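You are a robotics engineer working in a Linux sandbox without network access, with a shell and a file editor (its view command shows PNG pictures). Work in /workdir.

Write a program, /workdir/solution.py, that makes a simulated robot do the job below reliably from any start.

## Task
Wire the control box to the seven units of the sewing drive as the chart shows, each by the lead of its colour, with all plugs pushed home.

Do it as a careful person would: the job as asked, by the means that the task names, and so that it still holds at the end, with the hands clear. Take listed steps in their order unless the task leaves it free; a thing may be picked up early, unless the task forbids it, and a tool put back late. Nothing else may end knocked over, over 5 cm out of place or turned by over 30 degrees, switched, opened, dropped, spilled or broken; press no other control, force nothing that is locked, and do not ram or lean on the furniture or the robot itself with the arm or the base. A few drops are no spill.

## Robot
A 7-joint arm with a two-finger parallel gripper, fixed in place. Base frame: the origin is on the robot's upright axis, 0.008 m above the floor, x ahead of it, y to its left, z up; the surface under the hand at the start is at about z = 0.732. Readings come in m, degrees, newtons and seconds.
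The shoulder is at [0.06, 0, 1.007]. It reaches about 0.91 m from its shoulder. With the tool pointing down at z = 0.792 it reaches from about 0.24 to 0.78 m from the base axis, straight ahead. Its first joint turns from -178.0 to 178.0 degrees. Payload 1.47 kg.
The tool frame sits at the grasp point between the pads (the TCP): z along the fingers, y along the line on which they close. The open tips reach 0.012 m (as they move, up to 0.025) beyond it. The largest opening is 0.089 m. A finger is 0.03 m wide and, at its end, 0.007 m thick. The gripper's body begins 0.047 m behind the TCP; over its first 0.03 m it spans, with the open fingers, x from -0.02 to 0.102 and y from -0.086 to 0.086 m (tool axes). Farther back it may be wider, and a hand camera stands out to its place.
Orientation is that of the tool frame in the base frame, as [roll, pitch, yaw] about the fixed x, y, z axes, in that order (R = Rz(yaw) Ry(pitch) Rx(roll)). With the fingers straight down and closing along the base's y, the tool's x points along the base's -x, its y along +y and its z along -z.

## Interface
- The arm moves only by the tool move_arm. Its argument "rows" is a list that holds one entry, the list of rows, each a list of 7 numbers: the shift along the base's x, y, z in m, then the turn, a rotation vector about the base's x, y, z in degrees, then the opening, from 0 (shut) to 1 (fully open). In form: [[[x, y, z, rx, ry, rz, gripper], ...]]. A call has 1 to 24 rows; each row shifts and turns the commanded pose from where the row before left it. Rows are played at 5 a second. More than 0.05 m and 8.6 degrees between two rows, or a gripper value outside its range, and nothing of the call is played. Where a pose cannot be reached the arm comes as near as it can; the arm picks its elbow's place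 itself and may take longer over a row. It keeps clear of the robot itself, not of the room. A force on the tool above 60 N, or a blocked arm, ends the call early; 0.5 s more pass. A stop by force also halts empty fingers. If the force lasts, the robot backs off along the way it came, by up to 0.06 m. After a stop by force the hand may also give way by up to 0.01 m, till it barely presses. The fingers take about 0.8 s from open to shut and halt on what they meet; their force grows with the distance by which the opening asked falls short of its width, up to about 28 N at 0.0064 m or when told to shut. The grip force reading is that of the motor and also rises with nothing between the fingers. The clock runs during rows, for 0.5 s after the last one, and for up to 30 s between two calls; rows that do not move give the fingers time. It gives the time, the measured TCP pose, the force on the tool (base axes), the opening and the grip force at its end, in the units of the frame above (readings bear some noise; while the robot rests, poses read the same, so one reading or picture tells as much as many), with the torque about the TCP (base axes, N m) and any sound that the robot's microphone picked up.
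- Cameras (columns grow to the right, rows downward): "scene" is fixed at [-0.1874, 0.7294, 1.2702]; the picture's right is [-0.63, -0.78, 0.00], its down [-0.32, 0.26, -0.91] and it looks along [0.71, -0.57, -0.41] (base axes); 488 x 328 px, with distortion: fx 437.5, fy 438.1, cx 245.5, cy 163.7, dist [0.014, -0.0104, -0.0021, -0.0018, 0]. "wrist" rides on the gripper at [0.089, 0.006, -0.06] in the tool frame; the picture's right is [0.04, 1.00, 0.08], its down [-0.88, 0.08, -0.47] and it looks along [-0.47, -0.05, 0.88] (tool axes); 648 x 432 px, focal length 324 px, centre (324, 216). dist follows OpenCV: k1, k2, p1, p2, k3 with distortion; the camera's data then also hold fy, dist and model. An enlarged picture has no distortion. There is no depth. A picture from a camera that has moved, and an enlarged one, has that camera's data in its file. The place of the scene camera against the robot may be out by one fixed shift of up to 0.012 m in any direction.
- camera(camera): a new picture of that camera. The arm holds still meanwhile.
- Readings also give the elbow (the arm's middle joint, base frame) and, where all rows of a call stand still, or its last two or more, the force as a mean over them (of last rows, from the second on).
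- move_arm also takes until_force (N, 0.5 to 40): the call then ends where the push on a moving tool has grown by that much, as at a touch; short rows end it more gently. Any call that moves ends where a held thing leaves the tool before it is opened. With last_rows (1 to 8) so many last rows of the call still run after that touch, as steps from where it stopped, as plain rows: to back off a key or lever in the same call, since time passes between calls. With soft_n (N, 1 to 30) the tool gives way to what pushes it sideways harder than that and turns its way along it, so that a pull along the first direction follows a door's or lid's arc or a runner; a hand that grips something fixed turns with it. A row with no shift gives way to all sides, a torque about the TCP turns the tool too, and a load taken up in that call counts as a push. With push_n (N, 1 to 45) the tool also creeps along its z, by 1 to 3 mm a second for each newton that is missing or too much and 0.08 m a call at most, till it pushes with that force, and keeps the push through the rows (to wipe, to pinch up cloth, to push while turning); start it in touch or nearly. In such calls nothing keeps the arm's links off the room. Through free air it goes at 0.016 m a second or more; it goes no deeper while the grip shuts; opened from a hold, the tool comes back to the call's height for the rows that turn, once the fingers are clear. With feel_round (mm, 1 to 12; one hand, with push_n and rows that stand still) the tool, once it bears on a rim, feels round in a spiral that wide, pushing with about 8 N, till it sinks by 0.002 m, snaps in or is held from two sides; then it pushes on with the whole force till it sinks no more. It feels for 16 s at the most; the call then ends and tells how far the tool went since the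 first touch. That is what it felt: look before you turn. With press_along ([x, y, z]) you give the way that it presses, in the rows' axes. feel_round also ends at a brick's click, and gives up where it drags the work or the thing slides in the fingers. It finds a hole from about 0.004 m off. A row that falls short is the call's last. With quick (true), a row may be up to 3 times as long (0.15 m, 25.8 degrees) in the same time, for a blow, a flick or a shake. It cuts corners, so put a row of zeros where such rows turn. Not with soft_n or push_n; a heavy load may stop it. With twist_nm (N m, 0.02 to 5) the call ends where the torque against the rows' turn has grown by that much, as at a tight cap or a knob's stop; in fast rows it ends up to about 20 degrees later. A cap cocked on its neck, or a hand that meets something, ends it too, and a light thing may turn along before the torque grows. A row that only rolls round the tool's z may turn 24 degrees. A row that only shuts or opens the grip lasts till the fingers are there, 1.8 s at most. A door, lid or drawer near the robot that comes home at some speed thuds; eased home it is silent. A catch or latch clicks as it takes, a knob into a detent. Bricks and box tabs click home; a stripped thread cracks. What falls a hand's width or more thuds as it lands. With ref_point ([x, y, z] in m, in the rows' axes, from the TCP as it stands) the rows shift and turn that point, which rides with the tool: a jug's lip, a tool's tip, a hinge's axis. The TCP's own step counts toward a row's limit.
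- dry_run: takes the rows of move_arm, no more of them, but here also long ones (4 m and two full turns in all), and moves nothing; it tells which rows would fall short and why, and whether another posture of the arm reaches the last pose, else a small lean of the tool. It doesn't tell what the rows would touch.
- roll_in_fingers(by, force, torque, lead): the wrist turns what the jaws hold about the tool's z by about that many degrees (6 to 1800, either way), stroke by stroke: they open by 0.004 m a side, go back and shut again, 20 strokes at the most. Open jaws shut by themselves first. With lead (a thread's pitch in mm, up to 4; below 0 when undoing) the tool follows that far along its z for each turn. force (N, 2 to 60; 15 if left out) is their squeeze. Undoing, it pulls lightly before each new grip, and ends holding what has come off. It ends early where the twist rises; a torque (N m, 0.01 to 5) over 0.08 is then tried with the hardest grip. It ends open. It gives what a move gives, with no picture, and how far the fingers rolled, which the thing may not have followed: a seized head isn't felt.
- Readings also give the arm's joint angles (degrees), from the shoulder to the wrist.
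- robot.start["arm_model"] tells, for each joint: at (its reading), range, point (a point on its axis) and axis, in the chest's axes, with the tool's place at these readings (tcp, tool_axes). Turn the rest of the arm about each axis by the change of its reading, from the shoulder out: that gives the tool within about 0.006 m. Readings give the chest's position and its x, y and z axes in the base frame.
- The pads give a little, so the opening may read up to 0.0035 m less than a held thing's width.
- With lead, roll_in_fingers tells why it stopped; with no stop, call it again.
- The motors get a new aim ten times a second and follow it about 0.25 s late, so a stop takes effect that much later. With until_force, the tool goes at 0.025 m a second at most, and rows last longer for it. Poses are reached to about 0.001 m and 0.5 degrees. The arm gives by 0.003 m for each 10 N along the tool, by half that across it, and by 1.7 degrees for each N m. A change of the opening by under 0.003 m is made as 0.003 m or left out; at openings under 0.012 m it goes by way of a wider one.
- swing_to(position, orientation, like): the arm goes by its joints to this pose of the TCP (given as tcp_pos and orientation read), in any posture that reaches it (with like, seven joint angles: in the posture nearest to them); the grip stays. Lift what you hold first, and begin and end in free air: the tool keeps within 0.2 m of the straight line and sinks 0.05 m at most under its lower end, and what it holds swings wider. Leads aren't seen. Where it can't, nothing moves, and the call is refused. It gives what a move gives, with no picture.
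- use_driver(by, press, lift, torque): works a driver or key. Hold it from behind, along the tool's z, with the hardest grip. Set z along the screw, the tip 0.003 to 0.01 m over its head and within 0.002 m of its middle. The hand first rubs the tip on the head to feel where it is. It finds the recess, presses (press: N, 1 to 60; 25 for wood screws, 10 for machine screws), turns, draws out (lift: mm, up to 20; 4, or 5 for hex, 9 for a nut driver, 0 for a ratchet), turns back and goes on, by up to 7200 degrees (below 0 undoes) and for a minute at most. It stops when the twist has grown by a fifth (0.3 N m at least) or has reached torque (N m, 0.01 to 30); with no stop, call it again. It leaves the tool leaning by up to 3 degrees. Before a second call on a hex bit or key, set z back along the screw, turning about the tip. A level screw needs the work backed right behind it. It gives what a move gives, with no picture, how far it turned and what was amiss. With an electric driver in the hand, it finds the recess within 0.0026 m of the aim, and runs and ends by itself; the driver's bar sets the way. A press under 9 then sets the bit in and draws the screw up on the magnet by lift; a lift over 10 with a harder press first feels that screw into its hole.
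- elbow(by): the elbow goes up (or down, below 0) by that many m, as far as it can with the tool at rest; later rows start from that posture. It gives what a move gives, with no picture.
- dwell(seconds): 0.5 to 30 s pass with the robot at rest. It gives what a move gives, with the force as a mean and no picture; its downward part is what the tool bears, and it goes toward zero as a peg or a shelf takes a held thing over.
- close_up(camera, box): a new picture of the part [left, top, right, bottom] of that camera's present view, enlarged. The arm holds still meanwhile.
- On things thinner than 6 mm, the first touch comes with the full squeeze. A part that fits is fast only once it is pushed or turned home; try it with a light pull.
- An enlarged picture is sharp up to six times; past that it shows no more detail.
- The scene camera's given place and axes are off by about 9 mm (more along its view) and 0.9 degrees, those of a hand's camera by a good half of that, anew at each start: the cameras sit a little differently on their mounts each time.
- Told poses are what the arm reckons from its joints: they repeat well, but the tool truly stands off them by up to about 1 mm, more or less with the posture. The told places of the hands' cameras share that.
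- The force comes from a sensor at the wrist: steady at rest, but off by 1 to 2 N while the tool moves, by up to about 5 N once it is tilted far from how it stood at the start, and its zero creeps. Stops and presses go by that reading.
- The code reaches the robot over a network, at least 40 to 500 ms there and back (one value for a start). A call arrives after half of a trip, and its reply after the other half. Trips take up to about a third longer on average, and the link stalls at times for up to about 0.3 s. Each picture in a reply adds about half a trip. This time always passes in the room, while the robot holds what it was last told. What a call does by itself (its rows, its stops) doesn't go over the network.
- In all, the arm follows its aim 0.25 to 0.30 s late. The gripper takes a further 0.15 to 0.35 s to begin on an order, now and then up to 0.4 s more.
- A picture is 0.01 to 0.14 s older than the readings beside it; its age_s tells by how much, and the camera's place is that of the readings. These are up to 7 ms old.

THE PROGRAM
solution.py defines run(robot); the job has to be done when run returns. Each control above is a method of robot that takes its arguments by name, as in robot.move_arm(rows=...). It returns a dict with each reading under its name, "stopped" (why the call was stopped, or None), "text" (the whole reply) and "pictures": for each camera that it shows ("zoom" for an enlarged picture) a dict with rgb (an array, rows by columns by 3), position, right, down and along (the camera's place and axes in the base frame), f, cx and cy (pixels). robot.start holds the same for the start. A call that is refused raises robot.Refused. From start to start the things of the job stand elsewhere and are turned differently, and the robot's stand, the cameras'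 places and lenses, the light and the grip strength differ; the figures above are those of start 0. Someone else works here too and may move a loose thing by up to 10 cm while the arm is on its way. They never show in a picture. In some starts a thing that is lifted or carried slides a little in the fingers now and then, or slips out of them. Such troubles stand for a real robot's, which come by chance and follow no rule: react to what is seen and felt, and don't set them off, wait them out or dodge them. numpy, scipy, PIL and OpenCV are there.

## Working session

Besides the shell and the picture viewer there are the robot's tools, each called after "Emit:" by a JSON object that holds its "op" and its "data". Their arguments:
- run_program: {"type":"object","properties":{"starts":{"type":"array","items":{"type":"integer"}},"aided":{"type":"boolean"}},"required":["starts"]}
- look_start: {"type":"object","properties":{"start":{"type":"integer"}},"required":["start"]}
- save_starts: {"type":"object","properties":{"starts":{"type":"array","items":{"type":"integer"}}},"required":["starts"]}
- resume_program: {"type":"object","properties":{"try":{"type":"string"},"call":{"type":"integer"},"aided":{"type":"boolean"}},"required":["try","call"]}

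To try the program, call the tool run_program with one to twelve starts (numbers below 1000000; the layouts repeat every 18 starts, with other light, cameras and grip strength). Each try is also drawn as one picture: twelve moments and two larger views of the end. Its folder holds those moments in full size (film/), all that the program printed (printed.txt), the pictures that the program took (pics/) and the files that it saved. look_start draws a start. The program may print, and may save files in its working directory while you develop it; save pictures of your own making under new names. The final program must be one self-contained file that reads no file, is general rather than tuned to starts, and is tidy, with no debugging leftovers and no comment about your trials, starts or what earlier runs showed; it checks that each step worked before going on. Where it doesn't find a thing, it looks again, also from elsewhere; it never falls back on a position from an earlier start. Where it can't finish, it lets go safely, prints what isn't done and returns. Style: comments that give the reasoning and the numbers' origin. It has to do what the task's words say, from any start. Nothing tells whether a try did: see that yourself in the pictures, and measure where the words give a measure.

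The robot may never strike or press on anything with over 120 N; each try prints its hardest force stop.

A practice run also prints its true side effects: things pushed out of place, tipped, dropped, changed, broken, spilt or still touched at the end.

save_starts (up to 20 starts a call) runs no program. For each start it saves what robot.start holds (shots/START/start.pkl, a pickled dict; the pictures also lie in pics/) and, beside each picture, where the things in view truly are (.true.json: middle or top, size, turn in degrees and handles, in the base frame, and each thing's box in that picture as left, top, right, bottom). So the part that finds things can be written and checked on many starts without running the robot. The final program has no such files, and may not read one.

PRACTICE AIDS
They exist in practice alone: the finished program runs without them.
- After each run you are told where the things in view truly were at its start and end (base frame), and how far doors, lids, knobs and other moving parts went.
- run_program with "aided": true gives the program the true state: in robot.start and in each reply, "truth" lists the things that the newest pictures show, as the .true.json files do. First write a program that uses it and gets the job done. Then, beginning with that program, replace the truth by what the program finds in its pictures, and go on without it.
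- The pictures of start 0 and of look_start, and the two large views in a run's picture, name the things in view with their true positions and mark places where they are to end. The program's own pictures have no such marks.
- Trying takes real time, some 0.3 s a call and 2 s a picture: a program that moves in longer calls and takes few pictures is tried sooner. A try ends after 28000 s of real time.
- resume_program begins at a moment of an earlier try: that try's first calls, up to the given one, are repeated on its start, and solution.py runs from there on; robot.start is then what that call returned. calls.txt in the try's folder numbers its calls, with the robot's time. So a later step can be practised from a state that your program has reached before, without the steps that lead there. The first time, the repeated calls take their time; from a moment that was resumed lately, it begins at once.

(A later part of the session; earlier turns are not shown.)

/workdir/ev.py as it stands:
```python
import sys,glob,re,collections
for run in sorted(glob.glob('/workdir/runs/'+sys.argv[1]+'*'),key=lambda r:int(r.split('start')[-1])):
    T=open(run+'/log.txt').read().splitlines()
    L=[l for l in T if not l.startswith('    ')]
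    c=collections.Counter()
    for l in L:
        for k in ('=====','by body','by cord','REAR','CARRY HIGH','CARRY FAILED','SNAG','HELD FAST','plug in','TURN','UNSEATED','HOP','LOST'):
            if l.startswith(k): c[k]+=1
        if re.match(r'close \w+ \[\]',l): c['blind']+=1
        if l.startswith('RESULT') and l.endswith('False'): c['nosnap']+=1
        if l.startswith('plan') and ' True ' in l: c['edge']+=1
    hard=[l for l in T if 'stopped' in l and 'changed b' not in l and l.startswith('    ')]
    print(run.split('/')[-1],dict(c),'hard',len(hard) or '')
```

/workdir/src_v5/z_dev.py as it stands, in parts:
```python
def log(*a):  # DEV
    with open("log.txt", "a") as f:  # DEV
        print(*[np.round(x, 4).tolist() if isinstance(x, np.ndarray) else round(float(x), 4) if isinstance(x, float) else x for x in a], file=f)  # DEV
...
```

```bash
cd /workdir; python3 ev.py 034; ./sq 034; for k in 36 37; do echo == $k; grep -n -i "force on\|above 60\|blocked\|CAUGHT\|SNAG" runs/034_start$k/log.txt | cut -c1-330 | head -20; done
```

```text
034_start36 {'=====': 15, 'by body': 6, 'plug in': 14, 'blind': 2, 'by cord': 3, 'CARRY HIGH': 1, 'REAR': 1} hard 2
034_start37 {'=====': 14, 'plug in': 15, 'by body': 4, 'by cord': 4, 'HELD FAST': 2, 'blind': 3, 'CARRY HIGH': 1} hard 1
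034_start38 {'=====': 15, 'by body': 6, 'HELD FAST': 1, 'plug in': 14, 'by cord': 2, 'blind': 1} hard 1
034_start39 {'=====': 16, 'plug in': 15, 'by body': 6, 'by cord': 4, 'CARRY HIGH': 1, 'CARRY FAILED': 1, 'HELD FAST': 1, 'blind': 2} hard 
034_start41 {'=====': 19, 'by cord': 9, 'blind': 27, 'plug in': 16, 'HELD FAST': 6, 'CARRY HIGH': 2, 'CARRY FAILED': 2, 'by body': 5} hard 
034_start42 {'=====': 20, 'plug in': 14, 'by body': 16, 'HELD FAST': 2, 'by cord': 4, 'REAR': 1, 'nosnap': 1, 'blind': 3} hard 
034_start43 {'=====': 17, 'plug in': 17, 'by body': 4, 'by cord': 2, 'CARRY HIGH': 2, 'CARRY FAILED': 2, 'SNAG': 1, 'HELD FAST': 1, 'REAR': 2, 'nosnap': 1} hard 2
034_start47 {'=====': 15, 'plug in': 14, 'by body': 5, 'by cord': 4, 'HELD FAST': 2, 'blind': 3} hard 
034_start49 {'=====': 14, 'by cord': 4, 'blind': 4, 'plug in': 14, 'SNAG': 2, 'by body': 1} hard 
034_start50 {'=====': 16, 'by body': 8, 'plug in': 15, 'by cord': 6, 'blind': 2, 'SNAG': 1, 'CARRY FAILED': 1} hard 2
034_start52 {'=====': 14, 'plug in': 14, 'by cord': 1, 'blind': 1, 'by body': 3} hard 
034_start53 {'=====': 14, 'by cord': 1, 'blind': 1, 'by body': 3, 'plug in': 14} hard 
-- 034_start36
| c0 body w16 c0 w144 =True | c0 body w105 blind c20 cord w035 c90 cord w c0 body w16 c20 w175 c20 w066 rolled 53 c0 | c0 w117 =True | c0 w117 =True | c0 w144 =True | c0 body w113 c0 w117 =True | c0 cord w031 c0 body w113 c0 w117 =True | c0 w117 =True | c0 w117 CARRY HIGH 0.0113 [0.9, 4.1, -0.6] =True | c0 w144 =True | c0 w144 =True | c0 w117 =True | blind c0 body w113 c0 w117 REAR PUSH =True | c0 w117 =True | c0 w117 =True
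-- 034_start37
| c0 w14 =True | c0 body w108 c0 w112 =True | c0 w108 =True | c0 w108 =True | c0 cord w036 c0 w112 =True | c0 cord w032 HELD FAST 0.0032 blind c0 cord w032 c0 body w108 HELD FAST 0.0029 c0 w112 =True | c0 w112 CARRY HIGH 0.0112 [-0.3, 0.7, -0.2] =True | c0 body w14 blind c0 cord w029 blind c0 w144 =True | c0 w14 =True | c0 w14 =True | c0 w112 =True | c0 w112 =True | c0 w c0 body w108 c0 w112 =True | c0 w112 =True
-- 034_start38
| c0 body w105 HELD FAST 0.0 c0 w112 =True | c0 body w112 c0 w112 =True | c0 w112 =True | c0 w112 =True | c0 w143 =True | c0 w c0 body w143 c0 w c0 body w143 c0 cord w c0 w c0 | c0 w116 =True | c0 w112 =True | c0 cord w037 blind c0 body w c0 w c0 body w15 c0 w143 =True | c0 w143 =True | c0 w143 =True | c0 w112 =True | c0 w112 =True | c0 w112 =True | c0 w112 =True
-- 034_start39
| c0 w11 =True | c0 w11 =True | c0 body w11 c0 w118 =True | c0 cord w027 c0 body w11 c0 w11 =True | c0 w11 =True | c0 w c0 body w11 c0 body w11 c0 w11 =True | c0 w144 =True | c0 w144 CARRY HIGH 0.0144 [0.5, 4.6, -0.9] CARRY FAILED 0.0144 stopped in row 4: the force on the tool changed by as much as was asked; the commanded pose now lies on the row's line,  | c0 body w c20 cord w034 HELD FAST 0.0034 blind blind c0 cord w034 c0 w c0 cord w c0 w c0 | c0 w144 =True | c0 w144 =True | c0 w c0 body w144 c0 w144 =True | c0 w118 =True | c0 w11 =True | c0 w118 =True | c0 w11 =True
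-- 034_start41
| c0 cord w015 blind c0 w111 =True | c0 w111 =True | c0 w111 =True | c0 cord w037 HELD FAST 0.0037 blind c0 w111 CARRY HIGH 0.0111 [2.6, -3.7, -2.0] CARRY FAILED 0.0111 stopped in row 1: the force on the tool changed by as much as was asked; the commanded pose now lies on the row's line,  | c0 w111 =True | blind blind | c0 w111 =True | blind blind cord w037 HELD FAST 0.0037 blind blind blind blind cord w056 HELD FAST 0.0056 blind blind blind blind cord w03 HELD FAST 0.003 blind blind blind blind | c0 w141 =True | c0 w c0 body w144 c0 cord w037 c0 w144 =True | blind blind | blind blind cord w033 blind c0 body w111 HELD FAST 0.0111 blind blind blind blind cord w03 c0 cord w c0 body w107 HELD FAST 0.0107 c0 w111 CARRY HIGH 0.0111 [-0.2, -5.6, -0.6] CARRY FAILED 0.0111 stopped in row 7: the force on the tool changed by as much as was asked; the commanded pose now lies on the row's line,  | c0 w141 =True | c0 w c0 body w111 c0 w111 =True | c0 w c0 body w141 c0 w144 =True | c0 w111 =True | c0 w111 =True | c0 w111 =True | c0 w111 =True
-- 034_start42
| c0 w108 =True | c0 w111 =True | c0 w141 =True | c0 w c0 body w141 c0 w141 =True | c0 w108 =True | c0 w108 =True | c0 w111 =True | c0 w111 =True | c0 w111 =True | c0 w108 =True | c0 w111 =True | c0 w111 =True | c0 w141 =True | c0 w c0 body w147 HELD FAST 0.0144 c0 w c0 body w141 HELD FAST 0.0141 c0 w c0 cord w c0 | c0 w c0 cord w027 c90 body w141 c0 w141 REAR PUSH =False | c0 cord w033 c90 w063 rolled 53 blind c0 w c0 cord w036 blind c0 w165 c0 w069 rolled -53 c20 | c20 w c20 body w183 c20 w c0 body w177 c20 w c20 body w18 c20 | c20 w c20 body w177 c20 w c20 body w18 c20 w c20 body w177 c20 | c20 w c20 body w18 c20 w c20 body w18 c20 w c20 body w177 c20 | blind c20 w c20 body w177 c20 w c20 body w18 c20 w c0 body w183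 c20
-- 034_start43
| c0 w116 =True | c0 body w112 c0 w112 =True | c0 w116 =True | c0 w116 =True | c0 w c0 body w116 c0 w112 =True | c0 cord w036 c0 body w116 c0 w112 =True | c0 w144 =True | c20 w148 CARRY HIGH 0.0144 [0.3, -1.6, -0.5] CARRY FAILED 0.0144 stopped in row 3: the force on the tool changed by as much as was asked; the commanded pose now lies on the row's line,  | c0 w144 CARRY HIGH 0.0144 [1.9, -3.6, -0.4] CARRY FAILED 0.0144 stopped in row 4: the force on the tool changed by as much as was asked; the commanded pose now lies on the row's line,  SNAG [1.6, -3.0, -1.2] | c0 w144 =True | c0 body w144 HELD FAST 0.0144 c0 cord w032 c0 w148 =True | c0 w144 =True | c0 w116 =True | c0 w112 REAR PUSH =False | RESEAT 0.0116 [0.06, 0.38, -0.6] REAR PUSH =True | c0 w112 =True | c0 w116 =True
-- 034_start47
| c0 w141 =True | c0 body w141 c0 w141 =True | c0 body w108 c0 w111 =True | c0 w108 =True | c0 cord w033 HELD FAST 0.0033 blind blind c0 w c0 cord w036 c0 w c0 body w108 HELD FAST 0.0108 blind c0 w c0 | c0 w111 =True | c0 cord w033 c0 w111 =True | c0 body w111 c0 w108 =True | c0 w c0 cord w c0 w c0 body w111 c0 w111 =True | c0 w141 =True | c0 w141 =True | c0 w111 =True | c0 w108 =True | c0 w111 =True | c0 w111 =True
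-- 034_start49
| c0 cord w037 blind blind c0 w111 =True | c0 w111 =True | c0 cord w037 c0 w111 =True SNAG [-0.3, -0.1, -1.2] SNAG [1.4, -0.2, -1.0] | c0 w111 =True | c0 cord w c0 cord w037 blind blind c0 w111 =True | c0 w144 =True | c0 body w144 c0 w144 =True | c0 w111 =True | c0 w144 =True | c0 w144 =True | c0 w111 =True | c0 w111 =True | c0 w111 =True | c0 w111 =True
-- 034_start50
| c0 body w112 c0 w112 =True | c0 body w c0 body w c0 cord w061 c0 body w116 c0 cord w c0 cord w c0 | c0 w116 =True | c0 w116 =True | c0 body w c0 cord w036 c0 w c0 body w112 c0 w112 =True | c0 w116 =True | blind blind cord w036 SNAG [1.4, 2.8, -1.2] c0 body w112 c0 w112 =True | c0 w144 CARRY FAILED 0.0 None | c0 w144 =True | c0 w144 =True | c0 cord w032 c20 w144 =True | c0 w c0 body w144 c0 w144 =True | c0 w116 =True | c0 w112 =True | c0 w116 =True | c0 w112 =True
-- 034_start52
| c0 w112 =True | c0 w112 =True | c0 w112 =True | c0 w112 =True | c0 w112 =True | c0 w144 =True | c0 cord w036 blind c0 w112 =True | c0 body w112 c0 w112 =True | c0 w144 =True | c0 body w112 c0 w112 =True | c0 w144 =True | c20 w184 c20 body w18 c0 w144 =True | c0 w112 =True | c0 w112 =True
-- 034_start53
| c0 cord w036 blind c0 body w116 c0 w112 =True | c0 w116 =True | c0 w116 =True | c0 w116 =True | c0 w145 =True | c0 body w145 c0 w145 =True | c0 w112 =True | c0 w112 =True | c0 w145 =True | c0 w145 =True | c0 w116 =True | c0 w116 =True | c0 w116 =True | c0 w c0 body w116 c0 w116 =True
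== 36
37:    mv 57.5 [0.4475, 0.0866, 0.7577] [-180.0, 0.1, 2.3] F [-0.1, 0.0, 0.1] M [0.0, -0.02, 0.0] w 0.0183 [30, 12, -16, 144, 8, 25, 4] {'until_force': 3} stopped in row 1: the force on the tool changed by 
62:    mv 70.7 [0.5194, 0.5231, 0.7601] [168.1, -0.1, 92.9] F [-0.4, 0.0, 1.1] M [-0.04, -0.02, 0.0] w 0.0211 [50, 54, 1, 74, -13, 45, -34] {'until_force': 3} stopped in row 3: the force on the tool changed by 
64:    mv 73.0 [0.5194, 0.5232, 0.7596] [168.1, -0.1, 92.9] F [-0.4, -0.1, 0.3] M [-0.01, -0.04, 0.01] w 0.0164 [50, 54, 1, 73, -13, 46, -34] {'until_force': 3} stopped in row 2: the force on the tool changed by 
79:    mv 98.3 [0.4774, 0.5142, 0.7592] [-179.9, -6.7, 115.0] F [-0.4, 0.0, 0.7] M [-0.05, -0.05, -0.01] w 0.0195 [40, 51, 12, 78, -5, 49, -64] {'until_force': 3} stopped in row 3: the force on the tool changed by 
154:    mv 176.2 [0.5613, 0.0327, 0.7617] [156.0, -0.1, 108.3] F [-0.5, -0.2, 0.5] M [0.01, -0.06, 0.01] w 0.0199 [-17, 23, 22, 140, 21, -4, -128] {'until_force': 3} stopped in row 3: the force on the tool changed by 
156:    mv 178.3 [0.5616, 0.0329, 0.7622] [156.0, -0.1, 108.3] F [-0.5, 0.0, 1.3] M [0.03, -0.06, 0.02] w 0.016 [-17, 23, 22, 140, 21, -4, -127] {'until_force': 3} stopped in row 2: the force on the tool changed by 
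160:    mv 181.7 [0.5626, 0.0326, 0.7662] [155.6, -0.1, 108.2] F [-0.1, -0.4, 2.9] M [0.04, -0.05, 0.0] w 0.0 [-17, 22, 22, 140, 21, -4, -127] {'until_force': 8} stopped in row 1: the force on the tool passed its {'stops so far': '1, the hardest at 64 N'}
176:    mv 218.1 [0.5175, 0.2898, 0.7575] [180.0, 0.1, -56.1] F [-0.5, 0.0, 0.7] M [-0.01, -0.06, 0.0] w 0.0148 [23, 32, 10, 111, -9, 38, 94] {'until_force': 3} stopped in row 3: the force on the tool changed by {'stops so far': '1, the hardest at 64 N'}
191:    mv 244.8 [0.5154, 0.2931, 0.7574] [179.9, 0.0, -54.0] F [-0.5, -0.2, 0.8] M [-0.01, -0.04, 0.02] w 0.0144 [23, 32, 10, 111, -9, 38, 93] {'until_force': 3} stopped in row 3: the force on the tool changed by {'stops so far': '1, the hardest at 64 N'}
204:    mv 263.1 [0.559, 0.0742, 0.7638] [-159.5, -14.1, -69.0] F [-0.5, 0.0, 0.8] M [0.03, 0.0, 0.02] w 0.0199 [22, 22, -19, 135, -55, 1, 128] {'until_force': 3} stopped in row 3: the force on the tool changed by {'stops so far': '1, the hardest at 64 N'}
206:    mv 265.7 [0.559, 0.074, 0.7635] [-159.5, -14.1, -69.0] F [-0.6, 0.0, 0.5] M [0.01, -0.03, 0.02] w 0.016 [23, 23, -19, 135, -55, 0, 128] {'until_force': 3} stopped in row 2: the force on the tool changed by {'stops so far': '1, the hardest at 64 N'}
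223:    mv 296.7 [0.4412, 0.0494, 0.759] [179.9, -6.9, -110.8] F [-0.6, 0.1, 1.2] M [0.0, -0.04, 0.0] w 0.0199 [9, 11, 0, 143, -12, 30, 130] {'until_force': 3} stopped in row 3: the force on the tool changed by {'stops so far': '1, the hardest at 64 N'}
234:    mv 313.9 [0.4591, 0.0663, 0.7608] [155.9, 0.0, -112.2] F [-0.6, 0.1, 1.3] M [-0.03, -0.08, 0.01] w 0.0152 [6, 24, -2, 122, 13, 57, 107] {'until_force': 3} stopped in row 3: the force on the tool changed by {'stops so far': '1, the hardest at 64 N'}
236:    mv 316.5 [0.4592, 0.0663, 0.7596] [155.9, 0.0, -112.2] F [-0.7, 0.4, 1.2] M [-0.03, -0.07, 0.02] w 0.0113 [6, 24, -2, 122, 13, 57, 107] {'until_force': 3} stopped in row 2: the force on the tool changed by {'stops so far': '1, the hardest at 64 N'}
282:    mv 387.6 [0.4863, 0.2936, 0.7617] [-179.9, -7.2, 94.9] F [-0.3, 0.1, 0.1] M [-0.01, -0.04, 0.01] w 0.0172 [17, 27, 16, 121, -1, 30, -63] {'until_force': 3} stopped in row 3: the force on the tool changed by {'stops so far': '1, the hardest at 64 N'}
288:    mv 394.5 [0.4867, 0.2934, 0.759] [-179.9, -7.2, 94.9] F [-0.4, -0.5, 0.9] M [0.0, -0.04, -0.01] w 0.0183 [17, 27, 16, 121, -1, 30, -63] {'until_force': 3} stopped in row 2: the force on the tool changed by {'stops so far': '1, the hardest at 64 N'}
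359:    mv 462.5 [0.5046, -0.1635, 0.759] [-179.9, -6.8, -86.3] F [-0.1, 0.0, 0.6] M [0.0, -0.02, 0.01] w 0.0133 [-8, 21, -10, 130, -6, 27, 74] {'until_force': 3} stopped in row 3: the force on the tool changed by {'stops so far': '1, the hardest at 64 N'}
431:    mv 543.5 [0.4457, 0.0486, 0.7591] [179.9, -7.2, -118.7] F [0.0, 0.1, 0.4] M [-0.01, -0.04, 0.01] w 0.0156 [0, 12, 9, 142, -14, 32, 140] {'until_force': 3} stopped in row 3: the force on the tool changed by {'stops so far': '1, the hardest at 64 N'}
517:    mv 638.5 [0.4295, -0.0456, 0.7592] [179.9, -7.1, -122.9] F [-0.6, 0.1, 1.2] M [-0.01, -0.02, 0.01] w 0.0187 [-16, 9, 10, 146, -16, 29, 132] {'until_force': 3} stopped in row 3: the force on the tool changed by {'stops so far': '1, the hardest at 64 N'}
587:    mv 707.2 [0.4856, 0.0414, 0.7598] [179.9, 0.1, 115.0] F [-1.3, 0.3, 2.9] M [-0.05, -0.05, -0.01] w 0.014 [0, 15, 6, 138, -3, 27, -107] {'until_force': 3} stopped in row 3: the force on the tool changed by {'stops so far': '1, the hardest at 64 N'}
== 37
35:    mv 65.5 [0.4452, 0.2781, 0.7642] [-180.0, 0.0, -6.3] F [-0.2, 0.1, 1.1] M [-0.03, 0.03, 0.0] w 0.018 [58, 23, -22, 127, 15, 33, 31] {'until_force': 3} stopped in row 1: the force on the tool changed by 
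60:    mv 79.5 [0.4774, 0.5762, 0.7658] [-180.0, -6.9, 55.1] F [0.4, 0.1, 0.1] M [0.0, 0.03, -0.01] w 0.0212 [58, 58, -6, 65, 6, 51, -4] {'until_force': 3} stopped in row 3: the force on the tool changed by 
157:    mv 215.6 [0.5203, -0.0746, 0.7693] [167.7, -14.6, 65.0] F [0.3, -0.1, -0.4] M [0.03, 0.04, 0.0] w 0.0169 [-26, 16, 17, 141, 36, 10, -108] {'until_force': 3} stopped in row 3: the force on the tool changed by 
159:    mv 218.6 [0.5202, -0.0746, 0.7688] [167.7, -14.6, 65.0] F [0.0, -0.3, 0.1] M [0.04, 0.06, 0.01] w 0.013 [-26, 16, 17, 141, 36, 10, -108] {'until_force': 3} stopped in row 2: the force on the tool changed by 
177:    mv 257.1 [0.4679, -0.0642, 0.7656] [179.9, -6.8, -137.0] F [0.6, 0.3, 0.5] M [-0.06, 0.1, -0.01] w 0.0115 [-50, 19, 42, 136, -30, 38, 153] {'until_force': 3} stopped in row 3: the force on the tool changed by 
240:    mv 324.4 [0.5686, 0.4076, 0.7684] [164.0, -6.6, 73.1] F [1.0, 0.4, -0.7] M [-0.06, 0.11, -0.03] w 0.0169 [28, 43, 15, 95, -37, 34, -5] {'until_force': 3} stopped in row 3: the force on the tool changed by 
242:    mv 327.0 [0.5689, 0.4079, 0.7679] [164.0, -6.6, 73.2] F [0.7, 0.1, -1.1] M [-0.02, 0.05, -0.03] w 0.013 [28, 43, 15, 95, -37, 34, -5] {'until_force': 3} stopped in row 2: the force on the tool changed by 
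307:    mv 399.7 [0.5769, 0.4909, 0.7688] [163.6, -6.6, 110.8] F [1.0, 0.0, -1.1] M [0.01, 0.1, 0.01] w 0.0173 [30, 52, 17, 81, -24, 32, -52] {'until_force': 3} stopped in row 3: the force on the tool changed by 
309:    mv 402.8 [0.5778, 0.4912, 0.7679] [163.6, -6.6, 110.8] F [1.1, 0.5, -0.6] M [-0.04, 0.16, 0.0] w 0.013 [30, 52, 17, 80, -24, 33, -52] {'until_force': 3} stopped in row 2: the force on the tool changed by 
375:    mv 476.4 [0.5039, 0.0649, 0.7643] [-180.0, -0.2, -84.1] F [0.5, 0.1, 0.8] M [-0.03, 0.12, -0.01] w 0.014 [-2, 18, 10, 133, -6, 30, 97] {'until_force': 3} stopped in row 3: the force on the tool changed by 
390:    mv 506.3 [0.4883, 0.1216, 0.7657] [179.8, -6.7, -70.8] F [0.3, 0.1, 0.9] M [-0.03, 0.1, -0.01] w 0.0184 [7, 17, 10, 134, -19, 31, 104] {'until_force': 3} stopped in row 3: the force on the tool changed by 
458:    mv 587.2 [0.4575, 0.0715, 0.7641] [179.9, 0.1, -68.9] F [0.8, 0.4, 0.5] M [-0.08, 0.12, 0.0] w 0.0148 [-10, 12, 19, 143, -8, 26, 85] {'until_force': 3} stopped in row 3: the force on the tool changed by 
463:    mv 599.7 [0.4585, -0.0575, 0.815] [-179.8, 0.2, -28.6] F [3.0, 5.4, -0.9] M [0.04, 0.14, -0.08] w 0.0032 [-20, 3, 12, 142, 0, 35, 21] {'until_force': 8} stopped in row 7: the force on the tool changed by 
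476:    mv 630.3 [0.3536, 0.0532, 0.764] [-179.7, 0.1, -62.0] F [1.1, 0.6, 0.5] M [-0.09, 0.14, 0.0] w 0.0144 [-12, -5, 24, 164, 6, 21, 68] {'until_force': 3} stopped in row 3: the force on the tool changed by 
494:    mv 662.0 [0.4559, -0.0163, 0.7706] [179.9, 0.2, -4.0] F [0.4, 0.3, 0.2] M [-0.1, 0.13, -0.02] w 0.0029 [-6, 9, 3, 144, -1, 27, 3] {'until_force': 8} stopped in row 1: the force on the tool passed its {'stops so far': '1, the hardest at 121 N'}
495:    mv 665.0 [0.4578, -0.0451, 0.8016] [179.9, 0.2, -29.6] F [4.2, 2.9, -0.9] M [0.04, 0.19, 0.06] w 0.0029 [-6, 4, 0, 143, 0, 33, 23] {'until_force': 8} stopped in row 5: the force on the tool changed by {'stops so far': '1, the hardest at 121 N'}
507:    mv 692.5 [0.4436, -0.0628, 0.7658] [-180.0, -6.9, -32.0] F [1.4, 0.2, -0.1] M [-0.03, 0.19, -0.02] w 0.0187 [-10, 7, 0, 151, -10, 16, 32] {'until_force': 3} stopped in row 3: the force on the tool changed by {'stops so far': '1, the hardest at 121 N'}
572:    mv 763.9 [0.4036, 0.2976, 0.7677] [179.9, -6.9, 80.0] F [0.3, -0.1, 2.0] M [-0.06, 0.19, 0.01] w 0.0173 [11, 18, 27, 137, -9, 22, -35] {'until_force': 3} stopped in row 3: the force on the tool changed by {'stops so far': '1, the hardest at 121 N'}
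578:    mv 771.3 [0.4035, 0.2974, 0.767] [179.9, -7.0, 80.0] F [0.5, 0.3, 1.5] M [-0.02, 0.15, 0.02] w 0.018 [11, 18, 27, 137, -9, 22, -35] {'until_force': 3} stopped in row 2: the force on the tool changed by {'stops so far': '1, the hardest at 121 N'}
584:    mv 784.0 [0.492, 0.2247, 0.8304] [-179.8, -7.2, 13.7] F [0.8, 0.6, -0.4] M [-0.08, 0.11, -0.02] w 0.0112 [11, 11, 17, 130, -9, 32, 21] {'until_force': 8} stopped in row 11: the force on the tool changed b {'stops so far': '1, the hardest at 121 N'}
```

```bash
cd /workdir && sed -n 146,166p runs/034_start36/log.txt | cut -c1-250; echo; sed -n 484,500p runs/034_start37/log.txt | cut -c1-250
```

```text
    swing 162.9 [0.5442, 0.0661, 0.8676] [179.8, 0.1, -70.9] F [-0.2, 0.1, 0.4] M [-0.01, -0.04, 0.01] w 0.0199 [14, 11, -6, 121, 2, 48, 78]   
    mv 163.7 [0.544, 0.0664, 0.8669] [179.7, 0.0, -70.9] F [-0.2, 0.1, 0.1] M [-0.02, -0.03, 0.0] w 0.0199 [14, 11, -6, 121, 2, 49, 78]   
close blue [([-0.0566, 0.0242, 0.006], -74, 0.99, 0)]
plan 7 False None 0
by body 72 0 0.0 [-0.0405, 0.1532, 0.006] -40.0 0.0162
    mv 169.6 [0.5431, 0.037, 0.843] [162.2, -0.2, 60.1] F [-0.1, 0.0, -0.4] M [-0.01, -0.04, 0.01] w 0.0199 [5, 7, 1, 136, -26, 24, -32]   
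    mv 172.3 [0.5435, 0.0276, 0.8343] [156.0, -0.1, 108.2] F [-0.3, -0.2, 0.1] M [0.03, -0.04, 0.01] w 0.0199 [-22, 7, 26, 144, 24, 8, -128]   
    mv 173.3 [0.5437, 0.027, 0.8032] [156.0, -0.2, 108.3] F [-0.1, 0.0, -0.1] M [0.0, -0.02, 0.01] w 0.0199 [-22, 13, 26, 144, 24, 2, -129]   
    mv 176.2 [0.5613, 0.0327, 0.7617] [156.0, -0.1, 108.3] F [-0.5, -0.2, 0.5] M [0.01, -0.06, 0.01] w 0.0199 [-17, 23, 22, 140, 21, -4, -128] {'until_force': 3} stopped in row 3: the force on the tool changed by 
    mv 177.2 [0.5614, 0.0326, 0.762] [156.0, -0.1, 108.3] F [0.0, -0.1, 0.5] M [0.03, -0.06, 0.01] w 0.016 [-17, 23, 22, 140, 21, -4, -128]   
    mv 178.3 [0.5616, 0.0329, 0.7622] [156.0, -0.1, 108.3] F [-0.5, 0.0, 1.3] M [0.03, -0.06, 0.02] w 0.016 [-17, 23, 22, 140, 21, -4, -127] {'until_force': 3} stopped in row 2: the force on the tool changed by 
    mv 179.3 [0.5617, 0.0329, 0.7622] [156.0, -0.1, 108.3] F [-0.4, 0.2, 1.2] M [0.02, -0.04, 0.02] w 0.016 [-17, 23, 22, 140, 21, -4, -127]   
    mv 180.8 [0.5623, 0.0331, 0.7643] [155.8, 0.0, 108.3] F [-1.0, 0.7, 3.9] M [-0.01, -0.1, 0.02] w 0.0105 [-17, 22, 22, 140, 21, -4, -127]   
take 0 -24 0.0 height -0.0004 width 0.0105 wanted 0.0144
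    mv 181.7 [0.5626, 0.0326, 0.7662] [155.6, -0.1, 108.2] F [-0.1, -0.4, 2.9] M [0.04, -0.05, 0.0] w 0.0 [-17, 22, 22, 140, 21, -4, -127] {'until_force': 8} stopped in row 1: the force on the tool passed its {'stops so far': '1, the hardest at 64 N'
    mv 188.1 [0.4337, 0.0508, 0.8134] [155.7, -0.1, 68.4] F [0.0, 0.0, -0.4] M [0.0, -0.02, 0.01] w 0.0 [119, 25, -92, 160, 52, 8, -88] {'until_force': 8}  {'stops so far': '1, the hardest at 64 N'}
    mv 190.9 [0.4333, 0.051, 0.7626] [155.8, 0.0, 68.4] F [-0.1, 0.0, -0.4] M [-0.02, -0.05, 0.01] w 0.0 [75, 17, -47, 160, 45, -10, -83] {'until_force': 3}  {'stops so far': '1, the hardest at 64 N'}
    mv 192.6 [0.4333, 0.051, 0.7626] [155.8, 0.0, 68.4] F [0.0, 0.0, -0.4] M [-0.01, -0.04, 0.01] w 0.025 [75, 17, -47, 160, 45, -10, -83]   {'stops so far': '1, the hardest at 64 N'}
    mv 194.6 [0.4333, 0.0511, 0.7923] [155.8, 0.0, 68.4] F [0.0, -0.1, -0.3] M [0.01, -0.03, 0.01] w 0.025 [106, 20, -78, 160, 51, 0, -87] {'until_force': 5}  {'stops so far': '1, the hardest at 64 N'}
    mv 198.9 [0.4334, 0.0512, 0.8675] [155.8, 0.0, 67.7] F [0.1, -0.2, -0.5] M [0.01, -0.03, 0.02] w 0.025 [138, 33, -116, 160, 37, 21, -78] {'until_force': 5}  {'stops so far': '1, the hardest at 64 N'}
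    mv 204.1 [0.449, 0.071, 0.8677] [173.6, 0.0, -64.1] F [-0.2, 0.1, 0.2] M [-0.02, -0.04, 0.01] w 0.0199 [98, 48, -96, 131, 48, 71, 38]   {'stops so far': '1, the hardest at 64 N'}

    mv 646.8 [0.3009, 0.0233, 0.7956] [-179.7, 0.0, -2.0] F [1.2, 0.4, 0.2] M [-0.08, 0.17, -0.01] w 0.018 [1, -26, 5, 174, 5, 32, 4] {'until_force': 5}  
    mv 651.0 [0.3016, 0.0232, 0.8733] [-179.7, -0.1, -2.0] F [1.2, 0.3, 0.1] M [-0.04, 0.18, -0.02] w 0.018 [1, -42, 4, 168, 4, 54, 4] {'until_force': 5}  
    mv 652.8 [0.4237, -0.0003, 0.8727] [179.8, 0.1, -15.1] F [0.8, -0.1, 0.2] M [-0.01, 0.12, -0.01] w 0.0212 [-5, -12, 5, 147, 1, 46, 14]   
close orange [([-0.2883, 0.1134, 0.006], 2, 0.8, 0)]
by body 116 116 0.0 [-0.3383, 0.1114, 0.006] -40.0 0.0238
    mv 655.2 [0.4566, -0.0157, 0.8387] [179.9, 0.3, -3.9] F [1.0, 0.6, 0.3] M [-0.09, 0.14, 0.0] w 0.018 [-6, -2, 4, 142, 0, 40, 2]   
    mv 656.5 [0.4561, -0.0148, 0.8084] [179.9, 0.2, -4.0] F [0.8, 0.4, 0.4] M [-0.07, 0.12, -0.01] w 0.018 [-6, 3, 4, 144, 0, 34, 2]   
    mv 659.1 [0.4564, -0.0153, 0.7693] [179.9, 0.1, -4.0] F [1.2, 0.1, 1.6] M [-0.11, 0.14, -0.02] w 0.018 [-6, 9, 3, 144, -1, 27, 3] {'until_force': 3}  
    mv 660.8 [0.4563, -0.0155, 0.7692] [179.9, 0.2, -4.0] F [0.7, 0.5, 0.5] M [-0.07, 0.11, -0.01] w 0.0108 [-6, 9, 3, 144, -1, 27, 3]   
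take 0 0 0.005 height 0.0059 width 0.0108 wanted 0.0112
    mv 662.0 [0.4559, -0.0163, 0.7706] [179.9, 0.2, -4.0] F [0.4, 0.3, 0.2] M [-0.1, 0.13, -0.02] w 0.0029 [-6, 9, 3, 144, -1, 27, 3] {'until_force': 8} stopped in row 1: the force on the tool passed its {'stops so far': '1, the hardest at 121 N'}
    mv 665.0 [0.4578, -0.0451, 0.8016] [179.9, 0.2, -29.6] F [4.2, 2.9, -0.9] M [0.04, 0.19, 0.06] w 0.0029 [-6, 4, 0, 143, 0, 33, 23] {'until_force': 8} stopped in row 5: the force on the tool changed by {'stops so far': '1, the hardest at 121 N'}
HELD FAST 0.0029
    mv 666.8 [0.4563, -0.0319, 0.8141] [180.0, 0.2, -17.1] F [1.2, 0.5, 0.2] M [-0.07, 0.18, -0.01] w 0.0029 [-5, 2, 1, 143, 0, 35, 12] {'until_force': 12}  {'stops so far': '1, the hardest at 121 N'}
    mv 669.7 [0.4559, -0.0315, 0.7689] [-179.9, 0.1, -17.1] F [1.1, 0.3, 0.2] M [-0.03, 0.1, 0.0] w 0.0029 [-5, 9, 1, 144, 0, 27, 13] {'until_force': 3}  {'stops so far': '1, the hardest at 121 N'}
    mv 671.6 [0.4558, -0.0315, 0.769] [180.0, 0.2, -17.1] F [0.9, 0.2, 0.4] M [-0.05, 0.14, 0.0] w 0.022 [-5, 9, 1, 144, 0, 27, 13]   {'stops so far': '1, the hardest at 121 N'}
    mv 673.8 [0.4557, -0.0315, 0.7987] [-179.9, 0.1, -17.1] F [0.7, 0.5, 0.3] M [-0.08, 0.1, 0.0] w 0.022 [-5, 4, 1, 144, 0, 32, 12] {'until_force': 5}  {'stops so far': '1, the hardest at 121 N'}
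```

```bash
cd /workdir && cat > tk.py <<'E'
import re,sys,glob
for d in sorted(glob.glob('runs/0[23][0-9]_start*')):
    try: L=open(d+'/log.txt').read().split('\n')
    except: continue
    last=''
    for i,l in enumerate(L):
        if l.startswith(('by body','by cord','plan')): last=l[:7]
        if l.startswith('take') and last=='by body':
            t=l.split()
            nx=[x for x in L[i+1:i+6] if x.startswith('    mv')][:3]
            ws=[re.search(r' w (\S+)',x).group(1) for x in nx]
            if float(t[t.index('width')+1])>0:
                lost=min(float(w) for w in ws[:2])<float(t[t.index('width')+1])-0.002
                print(d[5:],l,ws,'LOST' if lost else '', 'STOP' if any('passed its' in x for x in nx) else '')
E
python3 tk.py > /tmp/tk.txt; wc -l /tmp/tk.txt; grep -c " 0.005 height" /tmp/tk.txt; grep " 0.005 height" /tmp/tk.txt | cut -c1-140; echo; grep -v " 0.005 height" /tmp/tk.txt | grep LOST
```

```text
416 /tmp/tk.txt
53
026_start25 take 0 0 0.005 height 0.0054 width 0.0145 wanted 0.0116 ['0.0145', '0.0145', '0.0145']  
027_start14 take 0 0 0.005 height 0.0046 width 0.0144 wanted 0.0142 ['0.0144', '0.0144', '0.0144']  
027_start15 take 0 0 0.005 height 0.0049 width 0.014 wanted 0.0139 ['0.014', '0.014', '0.014']  
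027_start15 take 0 0 0.005 height 0.0053 width 0.0144 wanted 0.0139 ['0.0144', '0.0144', '0.0144']  
027_start17 take 0 0 0.005 height 0.0057 width 0.0144 wanted 0.0143 ['0.0144', '0.0144', '0.0144']  
027_start17 take 0 0 0.005 height 0.0052 width 0.0144 wanted 0.0143 ['0.0144', '0.0144', '0.0144']  
027_start17 take 0 0 0.005 height 0.0045 width 0.0144 wanted 0.0143 ['0.0144', '0.0144', '0.0144']  
027_start2 take 0 0 0.005 height 0.0053 width 0.0144 wanted 0.0141 ['0.0144', '0.0144', '0.0144']  
027_start2 take 0 0 0.005 height 0.0051 width 0.0144 wanted 0.0141 ['0.0144', '0.0144', '0.0144']  
027_start7 take 0 0 0.005 height 0.0047 width 0.0144 wanted 0.0143 ['0.0144', '0.0144', '0.0144']  
027_start7 take 0 0 0.005 height 0.0045 width 0.0144 wanted 0.0143 ['0.0144', '0.0144', '0.0144']  
027_start9 take 0 0 0.005 height 0.005 width 0.015 wanted 0.0145 ['0.015', '0.015', '0.015']  
030_start25 take 0 0 0.005 height 0.0052 width 0.0116 wanted 0.0116 ['0.0116', '0.0116', '0.0116']  
033_start17 take 0 0 0.005 height 0.005 width 0.0144 wanted 0.0143 ['0.0144', '0.0144', '0.0144']  
033_start2 take 0 0 0.005 height 0.0044 width 0.0144 wanted 0.0141 ['0.0144', '0.0144', '0.0144']  
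033_start2 take 0 0 0.005 height 0.0054 width 0.0144 wanted 0.0141 ['0.0144', '0.0144', '0.0144']  
033_start9 take 0 0 0.005 height 0.0052 width 0.015 wanted 0.0145 ['0.015', '0.015', '0.015']  
034_start36 take 0 0 0.005 height 0.0053 width 0.0113 wanted 0.0115 ['0.0113', '0.0113', '0.0113']  
034_start36 take 0 0 0.005 height 0.0051 width 0.0113 wanted 0.0115 ['0.0113', '0.0113', '0.0113']  
034_start36 take 0 0 0.005 height 0.0049 width 0.0113 wanted 0.0115 ['0.0113', '0.0113', '0.0113']  
034_start37 take 0 0 0.005 height 0.0059 width 0.0108 wanted 0.0112 ['0.0029', '0.0029', '0.0029'] LOST STOP
034_start37 take 0 0 0.005 height 0.0059 width 0.014 wanted 0.0139 ['0.014', '0.014', '0.014']  
034_start38 take 0 0 0.005 height 0.0049 width 0.0143 wanted 0.0142 ['0.0143', '0.0143', '0.0143']  
034_start38 take 0 0 0.005 height 0.0047 width 0.0143 wanted 0.0142 ['0.0143', '0.0143', '0.0143']  
034_start38 take 0 0 0.005 height 0.0053 width 0.015 wanted 0.0142 ['0.015', '0.015', '0.015']  
034_start39 take 0 0 0.005 height 0.0053 width 0.011 wanted 0.0115 ['0.011', '0.011', '0.011']  
034_start39 take 0 0 0.005 height 0.0049 width 0.0144 wanted 0.0143 ['0.0144', '0.0144', '0.0144']  
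034_start41 take 0 0 0.005 height 0.0054 width 0.0111 wanted 0.0113 ['0.0111', '0.0111', '0.0111']  
034_start41 take 0 0 0.005 height 0.0053 width 0.0107 wanted 0.0113 ['0.0107', '0.0107', '0.0107']  
034_start41 take 0 0 0.005 height 0.0051 width 0.0111 wanted 0.0113 ['0.0111', '0.0111', '0.0111']  
034_start42 take 0 0 0.005 height 0.0053 width 0.0141 wanted 0.0112 ['0.0141', '0.0141', '0.0141']  
034_start42 take 0 0 0.005 height 0.0048 width 0.0183 wanted 0.0168 ['0.0183', '0.0183', '0.0183']  
034_start42 take 0 0 0.005 height 0.0054 width 0.0177 wanted 0.0138 ['0.0177', '0.0177', '0.0177']  
034_start42 take 0 0 0.005 height 0.005 width 0.018 wanted 0.0168 ['0.018', '0.018', '0.018']  
034_start42 take 0 0 0.005 height 0.0045 width 0.0177 wanted 0.0168 ['0.0177', '0.0177', '0.0177']  
034_start42 take 0 0 0.005 height 0.0054 width 0.018 wanted 0.0168 ['0.018', '0.0177', '0.0177']  
034_start42 take 0 0 0.005 height 0.0044 width 0.0177 wanted 0.0168 ['0.0177', '0.0177', '0.0177']  
034_start42 take 0 0 0.005 height 0.005 width 0.018 wanted 0.0168 ['0.018', '0.0177', '0.0177']  
034_start42 take 0 0 0.005 height 0.0046 width 0.018 wanted 0.0168 ['0.0177', '0.0177', '0.0177']  
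034_start42 take 0 0 0.005 height 0.0045 width 0.0177 wanted 0.0168 ['0.0177', '0.0177', '0.0177']  
034_start42 take 0 0 0.005 height 0.0049 width 0.0177 wanted 0.0168 ['0.0177', '0.0177', '0.0177']  
034_start42 take 0 0 0.005 height 0.005 width 0.018 wanted 0.0168 ['0.018', '0.018', '0.018']  
034_start42 take 0 0 0.005 height 0.005 width 0.0183 wanted 0.0138 ['0.018', '0.018', '0.018']  
034_start43 take 0 0 0.005 height 0.0057 width 0.0116 wanted 0.0115 ['0.0116', '0.0116', '0.0116']  
034_start47 take 0 0 0.005 height 0.0045 width 0.0108 wanted 0.0111 ['0.0108', '0.0108', '0.0108']  
034_start49 take 0 0 0.005 height 0.0054 width 0.0144 wanted 0.0142 ['0.0144', '0.0144', '0.0144']  
034_start50 take 0 0 0.005 height 0.0053 width 0.0116 wanted 0.0114 ['0.0116', '0.0112', '0.0112']  
034_start50 take 0 0 0.005 height 0.0053 width 0.0112 wanted 0.0114 ['0.0112', '0.0112', '0.0112']  
034_start50 take 0 0 0.005 height 0.0046 width 0.0112 wanted 0.0114 ['0.0112', '0.0112', '0.0112']  
034_start50 take 0 0 0.005 height 0.0049 width 0.0144 wanted 0.0142 ['0.0144', '0.0144', '0.0144']  
034_start52 take 0 0 0.005 height 0.0056 width 0.0112 wanted 0.0113 ['0.0112', '0.0112', '0.0112']  
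034_start52 take 0 0 0.005 height 0.0046 width 0.018 wanted 0.0172 ['0.018', '0.018', '0.018']  
034_start53 take 0 0 0.005 height 0.0053 width 0.0145 wanted 0.0143 ['0.0145', '0.0145', '0.0145']  

020_start6 take 0 0 True height 0.0048 width 0.0152 wanted 0.0138 ['0.0152', '0.012', '0.012'] LOST 
022_start17 take 0 0 True height 0.0053 width 0.0108 wanted 0.0115 ['0.0', '0.0', '0.0'] LOST 
033_start9 take 0 -24 0.0 height 0.0002 width 0.0071 wanted 0.009 ['0.0071', '0.0', '0.0'] LOST 
034_start36 take 0 -24 0.0 height -0.0004 width 0.0105 wanted 0.0144 ['0.0', '0.0', '0.0'] LOST STOP
034_start38 take 15 -24 0.0 height 0.0002 width 0.0105 wanted 0.0114 ['0.0105', '0.0', '0.0'] LOST 
```

```bash
cd /workdir && grep -l "passed its" runs/*/log.txt | tr '\n' ' '; echo; grep -h -B2 "passed its" runs/02[1-9]*/log.txt runs/03[0-3]*/log.txt | cut -c1-200; cat runs/034_start37/calls.txt | awk '$0 ~ /66[0-2]\./' | cut -c1-400
```

```text
runs/019_start4/log.txt runs/019_start6/log.txt runs/022_start9/log.txt runs/023_start15/log.txt runs/034_start36/log.txt runs/034_start37/log.txt 
by body 209.0 159 0.02 [-0.0586, 0.1372, 0.006] -20.0 0.0182
    mv 2103.8 [0.4791, 0.128, 0.8656] [178.8, -5.1, 50.4] F [10.2, 17.9, 1.6] M [0.11, -0.19, -0.37] w 0.019 [11, -1, 6, 137, 3, 39, -36]  stopped in row 11: the force on the tool passed it {'stops so
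    mv 2106.0 [0.4651, 0.1294, 0.8492] [177.1, -9.4, 51.1] F [12.5, 18.8, 1.8] M [0.24, -0.23, -0.39] w 0.0187 [11, -3, 6, 145, 6, 29, -39]  stopped in row 3: the force on the tool passed its {'stops 
--
    mv 2141.2 [0.4719, 0.1511, 0.9097] [173.2, -17.6, 54.4] F [5.4, 8.0, -3.3] M [0.04, -0.09, -0.16] w 0.0184 [14, -12, 5, 146, 12, 28, -44] {'until_force': 8} stopped in row 1: the force on the tool
    mv 2142.4 [0.4732, 0.1533, 0.9144] [173.2, -17.6, 54.4] F [5.0, 6.1, -2.5] M [0.09, 0.0, -0.11] w 0.0184 [14, -12, 6, 146, 12, 29, -43] {'until_force': 5} stopped in row 1: the force on the tool c
    mv 2144.8 [0.4705, 0.1433, 0.8983] [173.1, -15.4, 70.7] F [10.2, 15.4, -5.5] M [0.18, -0.19, -0.22] w 0.0163 [17, -10, 0, 145, 16, 31, -65]  stopped in row 5: the force on the tool passed its {'st
    mv 2147.1 [0.4692, 0.1406, 0.889] [172.6, -13.0, 82.9] F [12.0, 19.3, -0.2] M [0.32, -0.22, -0.15] w 0.0197 [18, -8, -2, 143, 16, 34, -78]  stopped in row 4: the force on the tool passed its {'sto
--
    mv 995.8 [0.3865, 0.1849, 0.7802] [180.0, -6.9, -48.9] F [-0.4, -0.7, -0.7] M [0.08, -0.08, 0.01] w 0.0204 [12, 4, 19, 149, -18, 27, 96] {'until_force': 3} stopped in row 1: the force on the tool 
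    mv 997.0 [0.3861, 0.1859, 0.7801] [180.0, -6.9, -48.9] F [-0.4, -0.6, -0.6] M [0.08, -0.08, 0.01] w 0.0204 [12, 4, 19, 149, -18, 27, 96]   
    mv 998.6 [0.3862, 0.186, 0.7824] [179.9, -6.8, -48.9] F [-1.2, -0.4, 0.7] M [0.07, -0.06, 0.01] w 0.0085 [12, 4, 19, 149, -18, 28, 96]  stopped in row 1: the force on the tool passed its {'stops s
347 660.8 s move_arm
348 662.0 s move_arm
```

```bash
cd /workdir; ./lg runs/034_start42 170 | awk '/===== 1[3-9][0-9][0-9]|===== 2/{p=1} p' | grep -v "^seated\|^truth" | head -120
```

```text
grep: /workdir/runs/runs/034_start42/log.txt: No such file or directory
```

```bash
cd /workdir && cat lg; ./lg 034_start42 170 | awk '/===== 1[2-9][0-9][0-9]\.|===== 2[0-9][0-9][0-9]\./{p=1} p' | grep -v "^seated\|^truth" | head -100
```

```text
#!/bin/sh
grep -v '^    \|^stock\|^seated\|^truth\|^profile\|^adjust\|^box\|^circle\|^held' /workdir/runs/$1/log.txt | cut -c1-${2:-140}
===== 1327.9 port 7 purple
close purple [([0.0257, 0.1659, 0.006], 101, 1.0, 0)]
plan 7 False (7, 0, 94) 1
spread 0.0029
spread 0.0031
take 7 0 0.0 height 0.0029 width 0 wanted 0.0138
close purple [([0.0266, 0.1623, 0.006], 96, 1.0, 0)]
by cord [-0.1564, 0.1378, 0.0022] [-0.1989, -0.0214, 0.0] [-0.1712, 0.1362, 0.006] -6.0017 0.0025 0.0096
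take 0 0 0.0 height 0.0008 width 0.0027 wanted 0.0075
close purple [([-0.1644, 0.1786, 0.006], 82, 0.94, 90)]
by body 304.0 284 -0.008 [-0.053, 0.2541, 0.006] 20.0 0.1891
take 0 0 0.005 height 0.0053 width 0.0141 wanted 0.0112
close purple [([-0.0533, 0.2546, 0.006], 102, 1.0, 0)]
plan 7 False (7, 0, 0) 0
take 7 0 0.0 height 0.0007 width 0.0141 wanted 0.0138
plug in port 7 purple [0.0211, 0.0, 0.0245] 7 0.0
REAR PUSH
regrip 0.0081 [-0.32, -0.51, -0.21]
RESULT port 7 purple False
===== 1573.6 port 7 purple
close purple [([-0.0804, 0.0289, 0.006], 22, 0.65, 0)]
by cord [-0.1092, 0.0598, 0.0022] [-0.0214, 0.1989, 0.0] [-0.1257, 0.2144, 0.006] -37.9841 0.1295 0.0044
take 0 0 0.0 height 0.0007 width 0.0033 wanted 0.0075
close purple [([-0.1344, 0.2182, 0.006], -29, 0.86, 90)]
take 0 -24 0.0 height -0.0002 width 0.0063 wanted 0.009
rolled 53 0.0014 0.0063
close purple []
close purple [([-0.0981, 0.2413, 0.006], -58, 0.83, 0)]
plan 7 False (7, 0, 48) 0
spread 0.0039
spread 0.0044
take 7 0 0.0 height 0.0042 width 0 wanted 0.0138
close purple [([-0.0987, 0.2456, 0.006], -54, 0.92, 0)]
by cord [-0.1138, 0.2674, 0.0022] [-0.0988, 0.0154, 0.0] [-0.1526, 0.2718, 0.006] -24.7744 0.1729 0.0036
take 0 0 0.0 height 0.0008 width 0.0036 wanted 0.0075
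close purple []
close purple [([-0.2089, 0.2552, 0.006], -82, 0.83, 0)]
plan 7 False (7, 0, 47) 0
spread 0.0041
take 7 0 0.0 height 0.0007 width 0.0165 wanted 0.0138
close purple [([-0.2007, 0.2598, 0.006], -79, 0.9, 0)]
spread 0.0033
spread 0.0034
take 0 24 0.0 height 0.003 width 0.0069 wanted 0.009
rolled -53 0.0 0.0069
close purple [([-0.1974, 0.2628, 0.006], -96, 0.92, 20)]
===== 1835.3 port 7 purple
close purple [([-0.2003, 0.2629, 0.006], -96, 0.76, 20)]
plan 7 False (7, 0, 130) 0
spread 0.0044
take 7 0 0.0 height 0.0106 width 0 wanted 0.0138
close purple [([-0.1937, 0.2704, 0.006], -94, 0.91, 20)]
by body 108.0 58 0.02 [-0.0633, 0.2717, 0.006] -20.0 0.1763
take 0 0 0.005 height 0.0048 width 0.0183 wanted 0.0168
close purple [([-0.0796, 0.2577, 0.006], -100, 0.61, 20)]
plan 7 False (7, 0, 39) 0
spread 0.0039
spread 0.0044
take 7 0 0.0 height 0.0074 width 0 wanted 0.0138
close purple [([-0.0781, 0.2571, 0.006], -82, 0.56, 0)]
by body 50.0 30 0.008 [-0.071, 0.2783, 0.006] 0.0 0.194
take 0 0 0.005 height 0.0054 width 0.0177 wanted 0.0138
close purple [([-0.0862, 0.2738, 0.006], -85, 0.59, 20)]
plan 7 False (7, 0, 58) 0
spread 0.0037
spread 0.0042
take 7 0 0.0 height 0.004 width 0 wanted 0.0138
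close purple [([-0.0892, 0.275, 0.006], -80, 0.5, 20)]
by body 20 20 0.0 [-0.0695, 0.2786, 0.006] 0.0 0.1944
take 0 0 0.005 height 0.005 width 0.018 wanted 0.0168
close purple [([-0.0866, 0.273, 0.006], -83, 0.6, 20)]
===== 2016.0 port 7 purple
close purple [([-0.0867, 0.2732, 0.006], -83, 0.51, 20)]
plan 7 False (7, 0, 65) 0
spread 0.0039
spread 0.004
take 7 0 0.0 height 0.0094 width 0 wanted 0.0138
close purple [([-0.0887, 0.2768, 0.006], -80, 0.51, 20)]
by body 16 16 0.0 [-0.0672, 0.2705, 0.006] 0.0 0.1929
take 0 0 0.005 height 0.0045 width 0.0177 wanted 0.0168
close purple [([-0.0807, 0.2651, 0.006], -85, 0.56, 20)]
plan 7 False (7, 0, 63) 0
spread 0.0041
spread 0.0041
take 7 0 0.0 height 0.0039 width 0 wanted 0.0138
close purple [([-0.0823, 0.266, 0.006], -84, 0.49, 20)]
by body 20 20 0.0 [-0.0624, 0.2681, 0.006] 0.0 0.1942
take 0 0 0.005 height 0.0054 width 0.018 wanted 0.0168
close purple [([-0.0768, 0.2599, 0.006], -88, 0.56, 20)]
plan 7 False (7, 0, 73) 0
spread 0.0039
spread 0.004
take 7 0 0.0 height 0.0096 width 0 wanted 0.0138
close purple [([-0.0808, 0.2641, 0.006], -84, 0.5, 20)]
by body 16 16 0.0 [-0.073, 0.2851, 0.006] 0.0 0.1948
take 0 0 0.005 height 0.0044 width 0.0177 wanted 0.0168
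close purple [([-0.086, 0.2752, 0.006], -86, 0.58, 20)]
===== 2196.2 port 7 purple
close purple [([-0.0851, 0.2743, 0.006], -86, 0.48, 20)]
plan 7 False (7, 0, 66) 0
```

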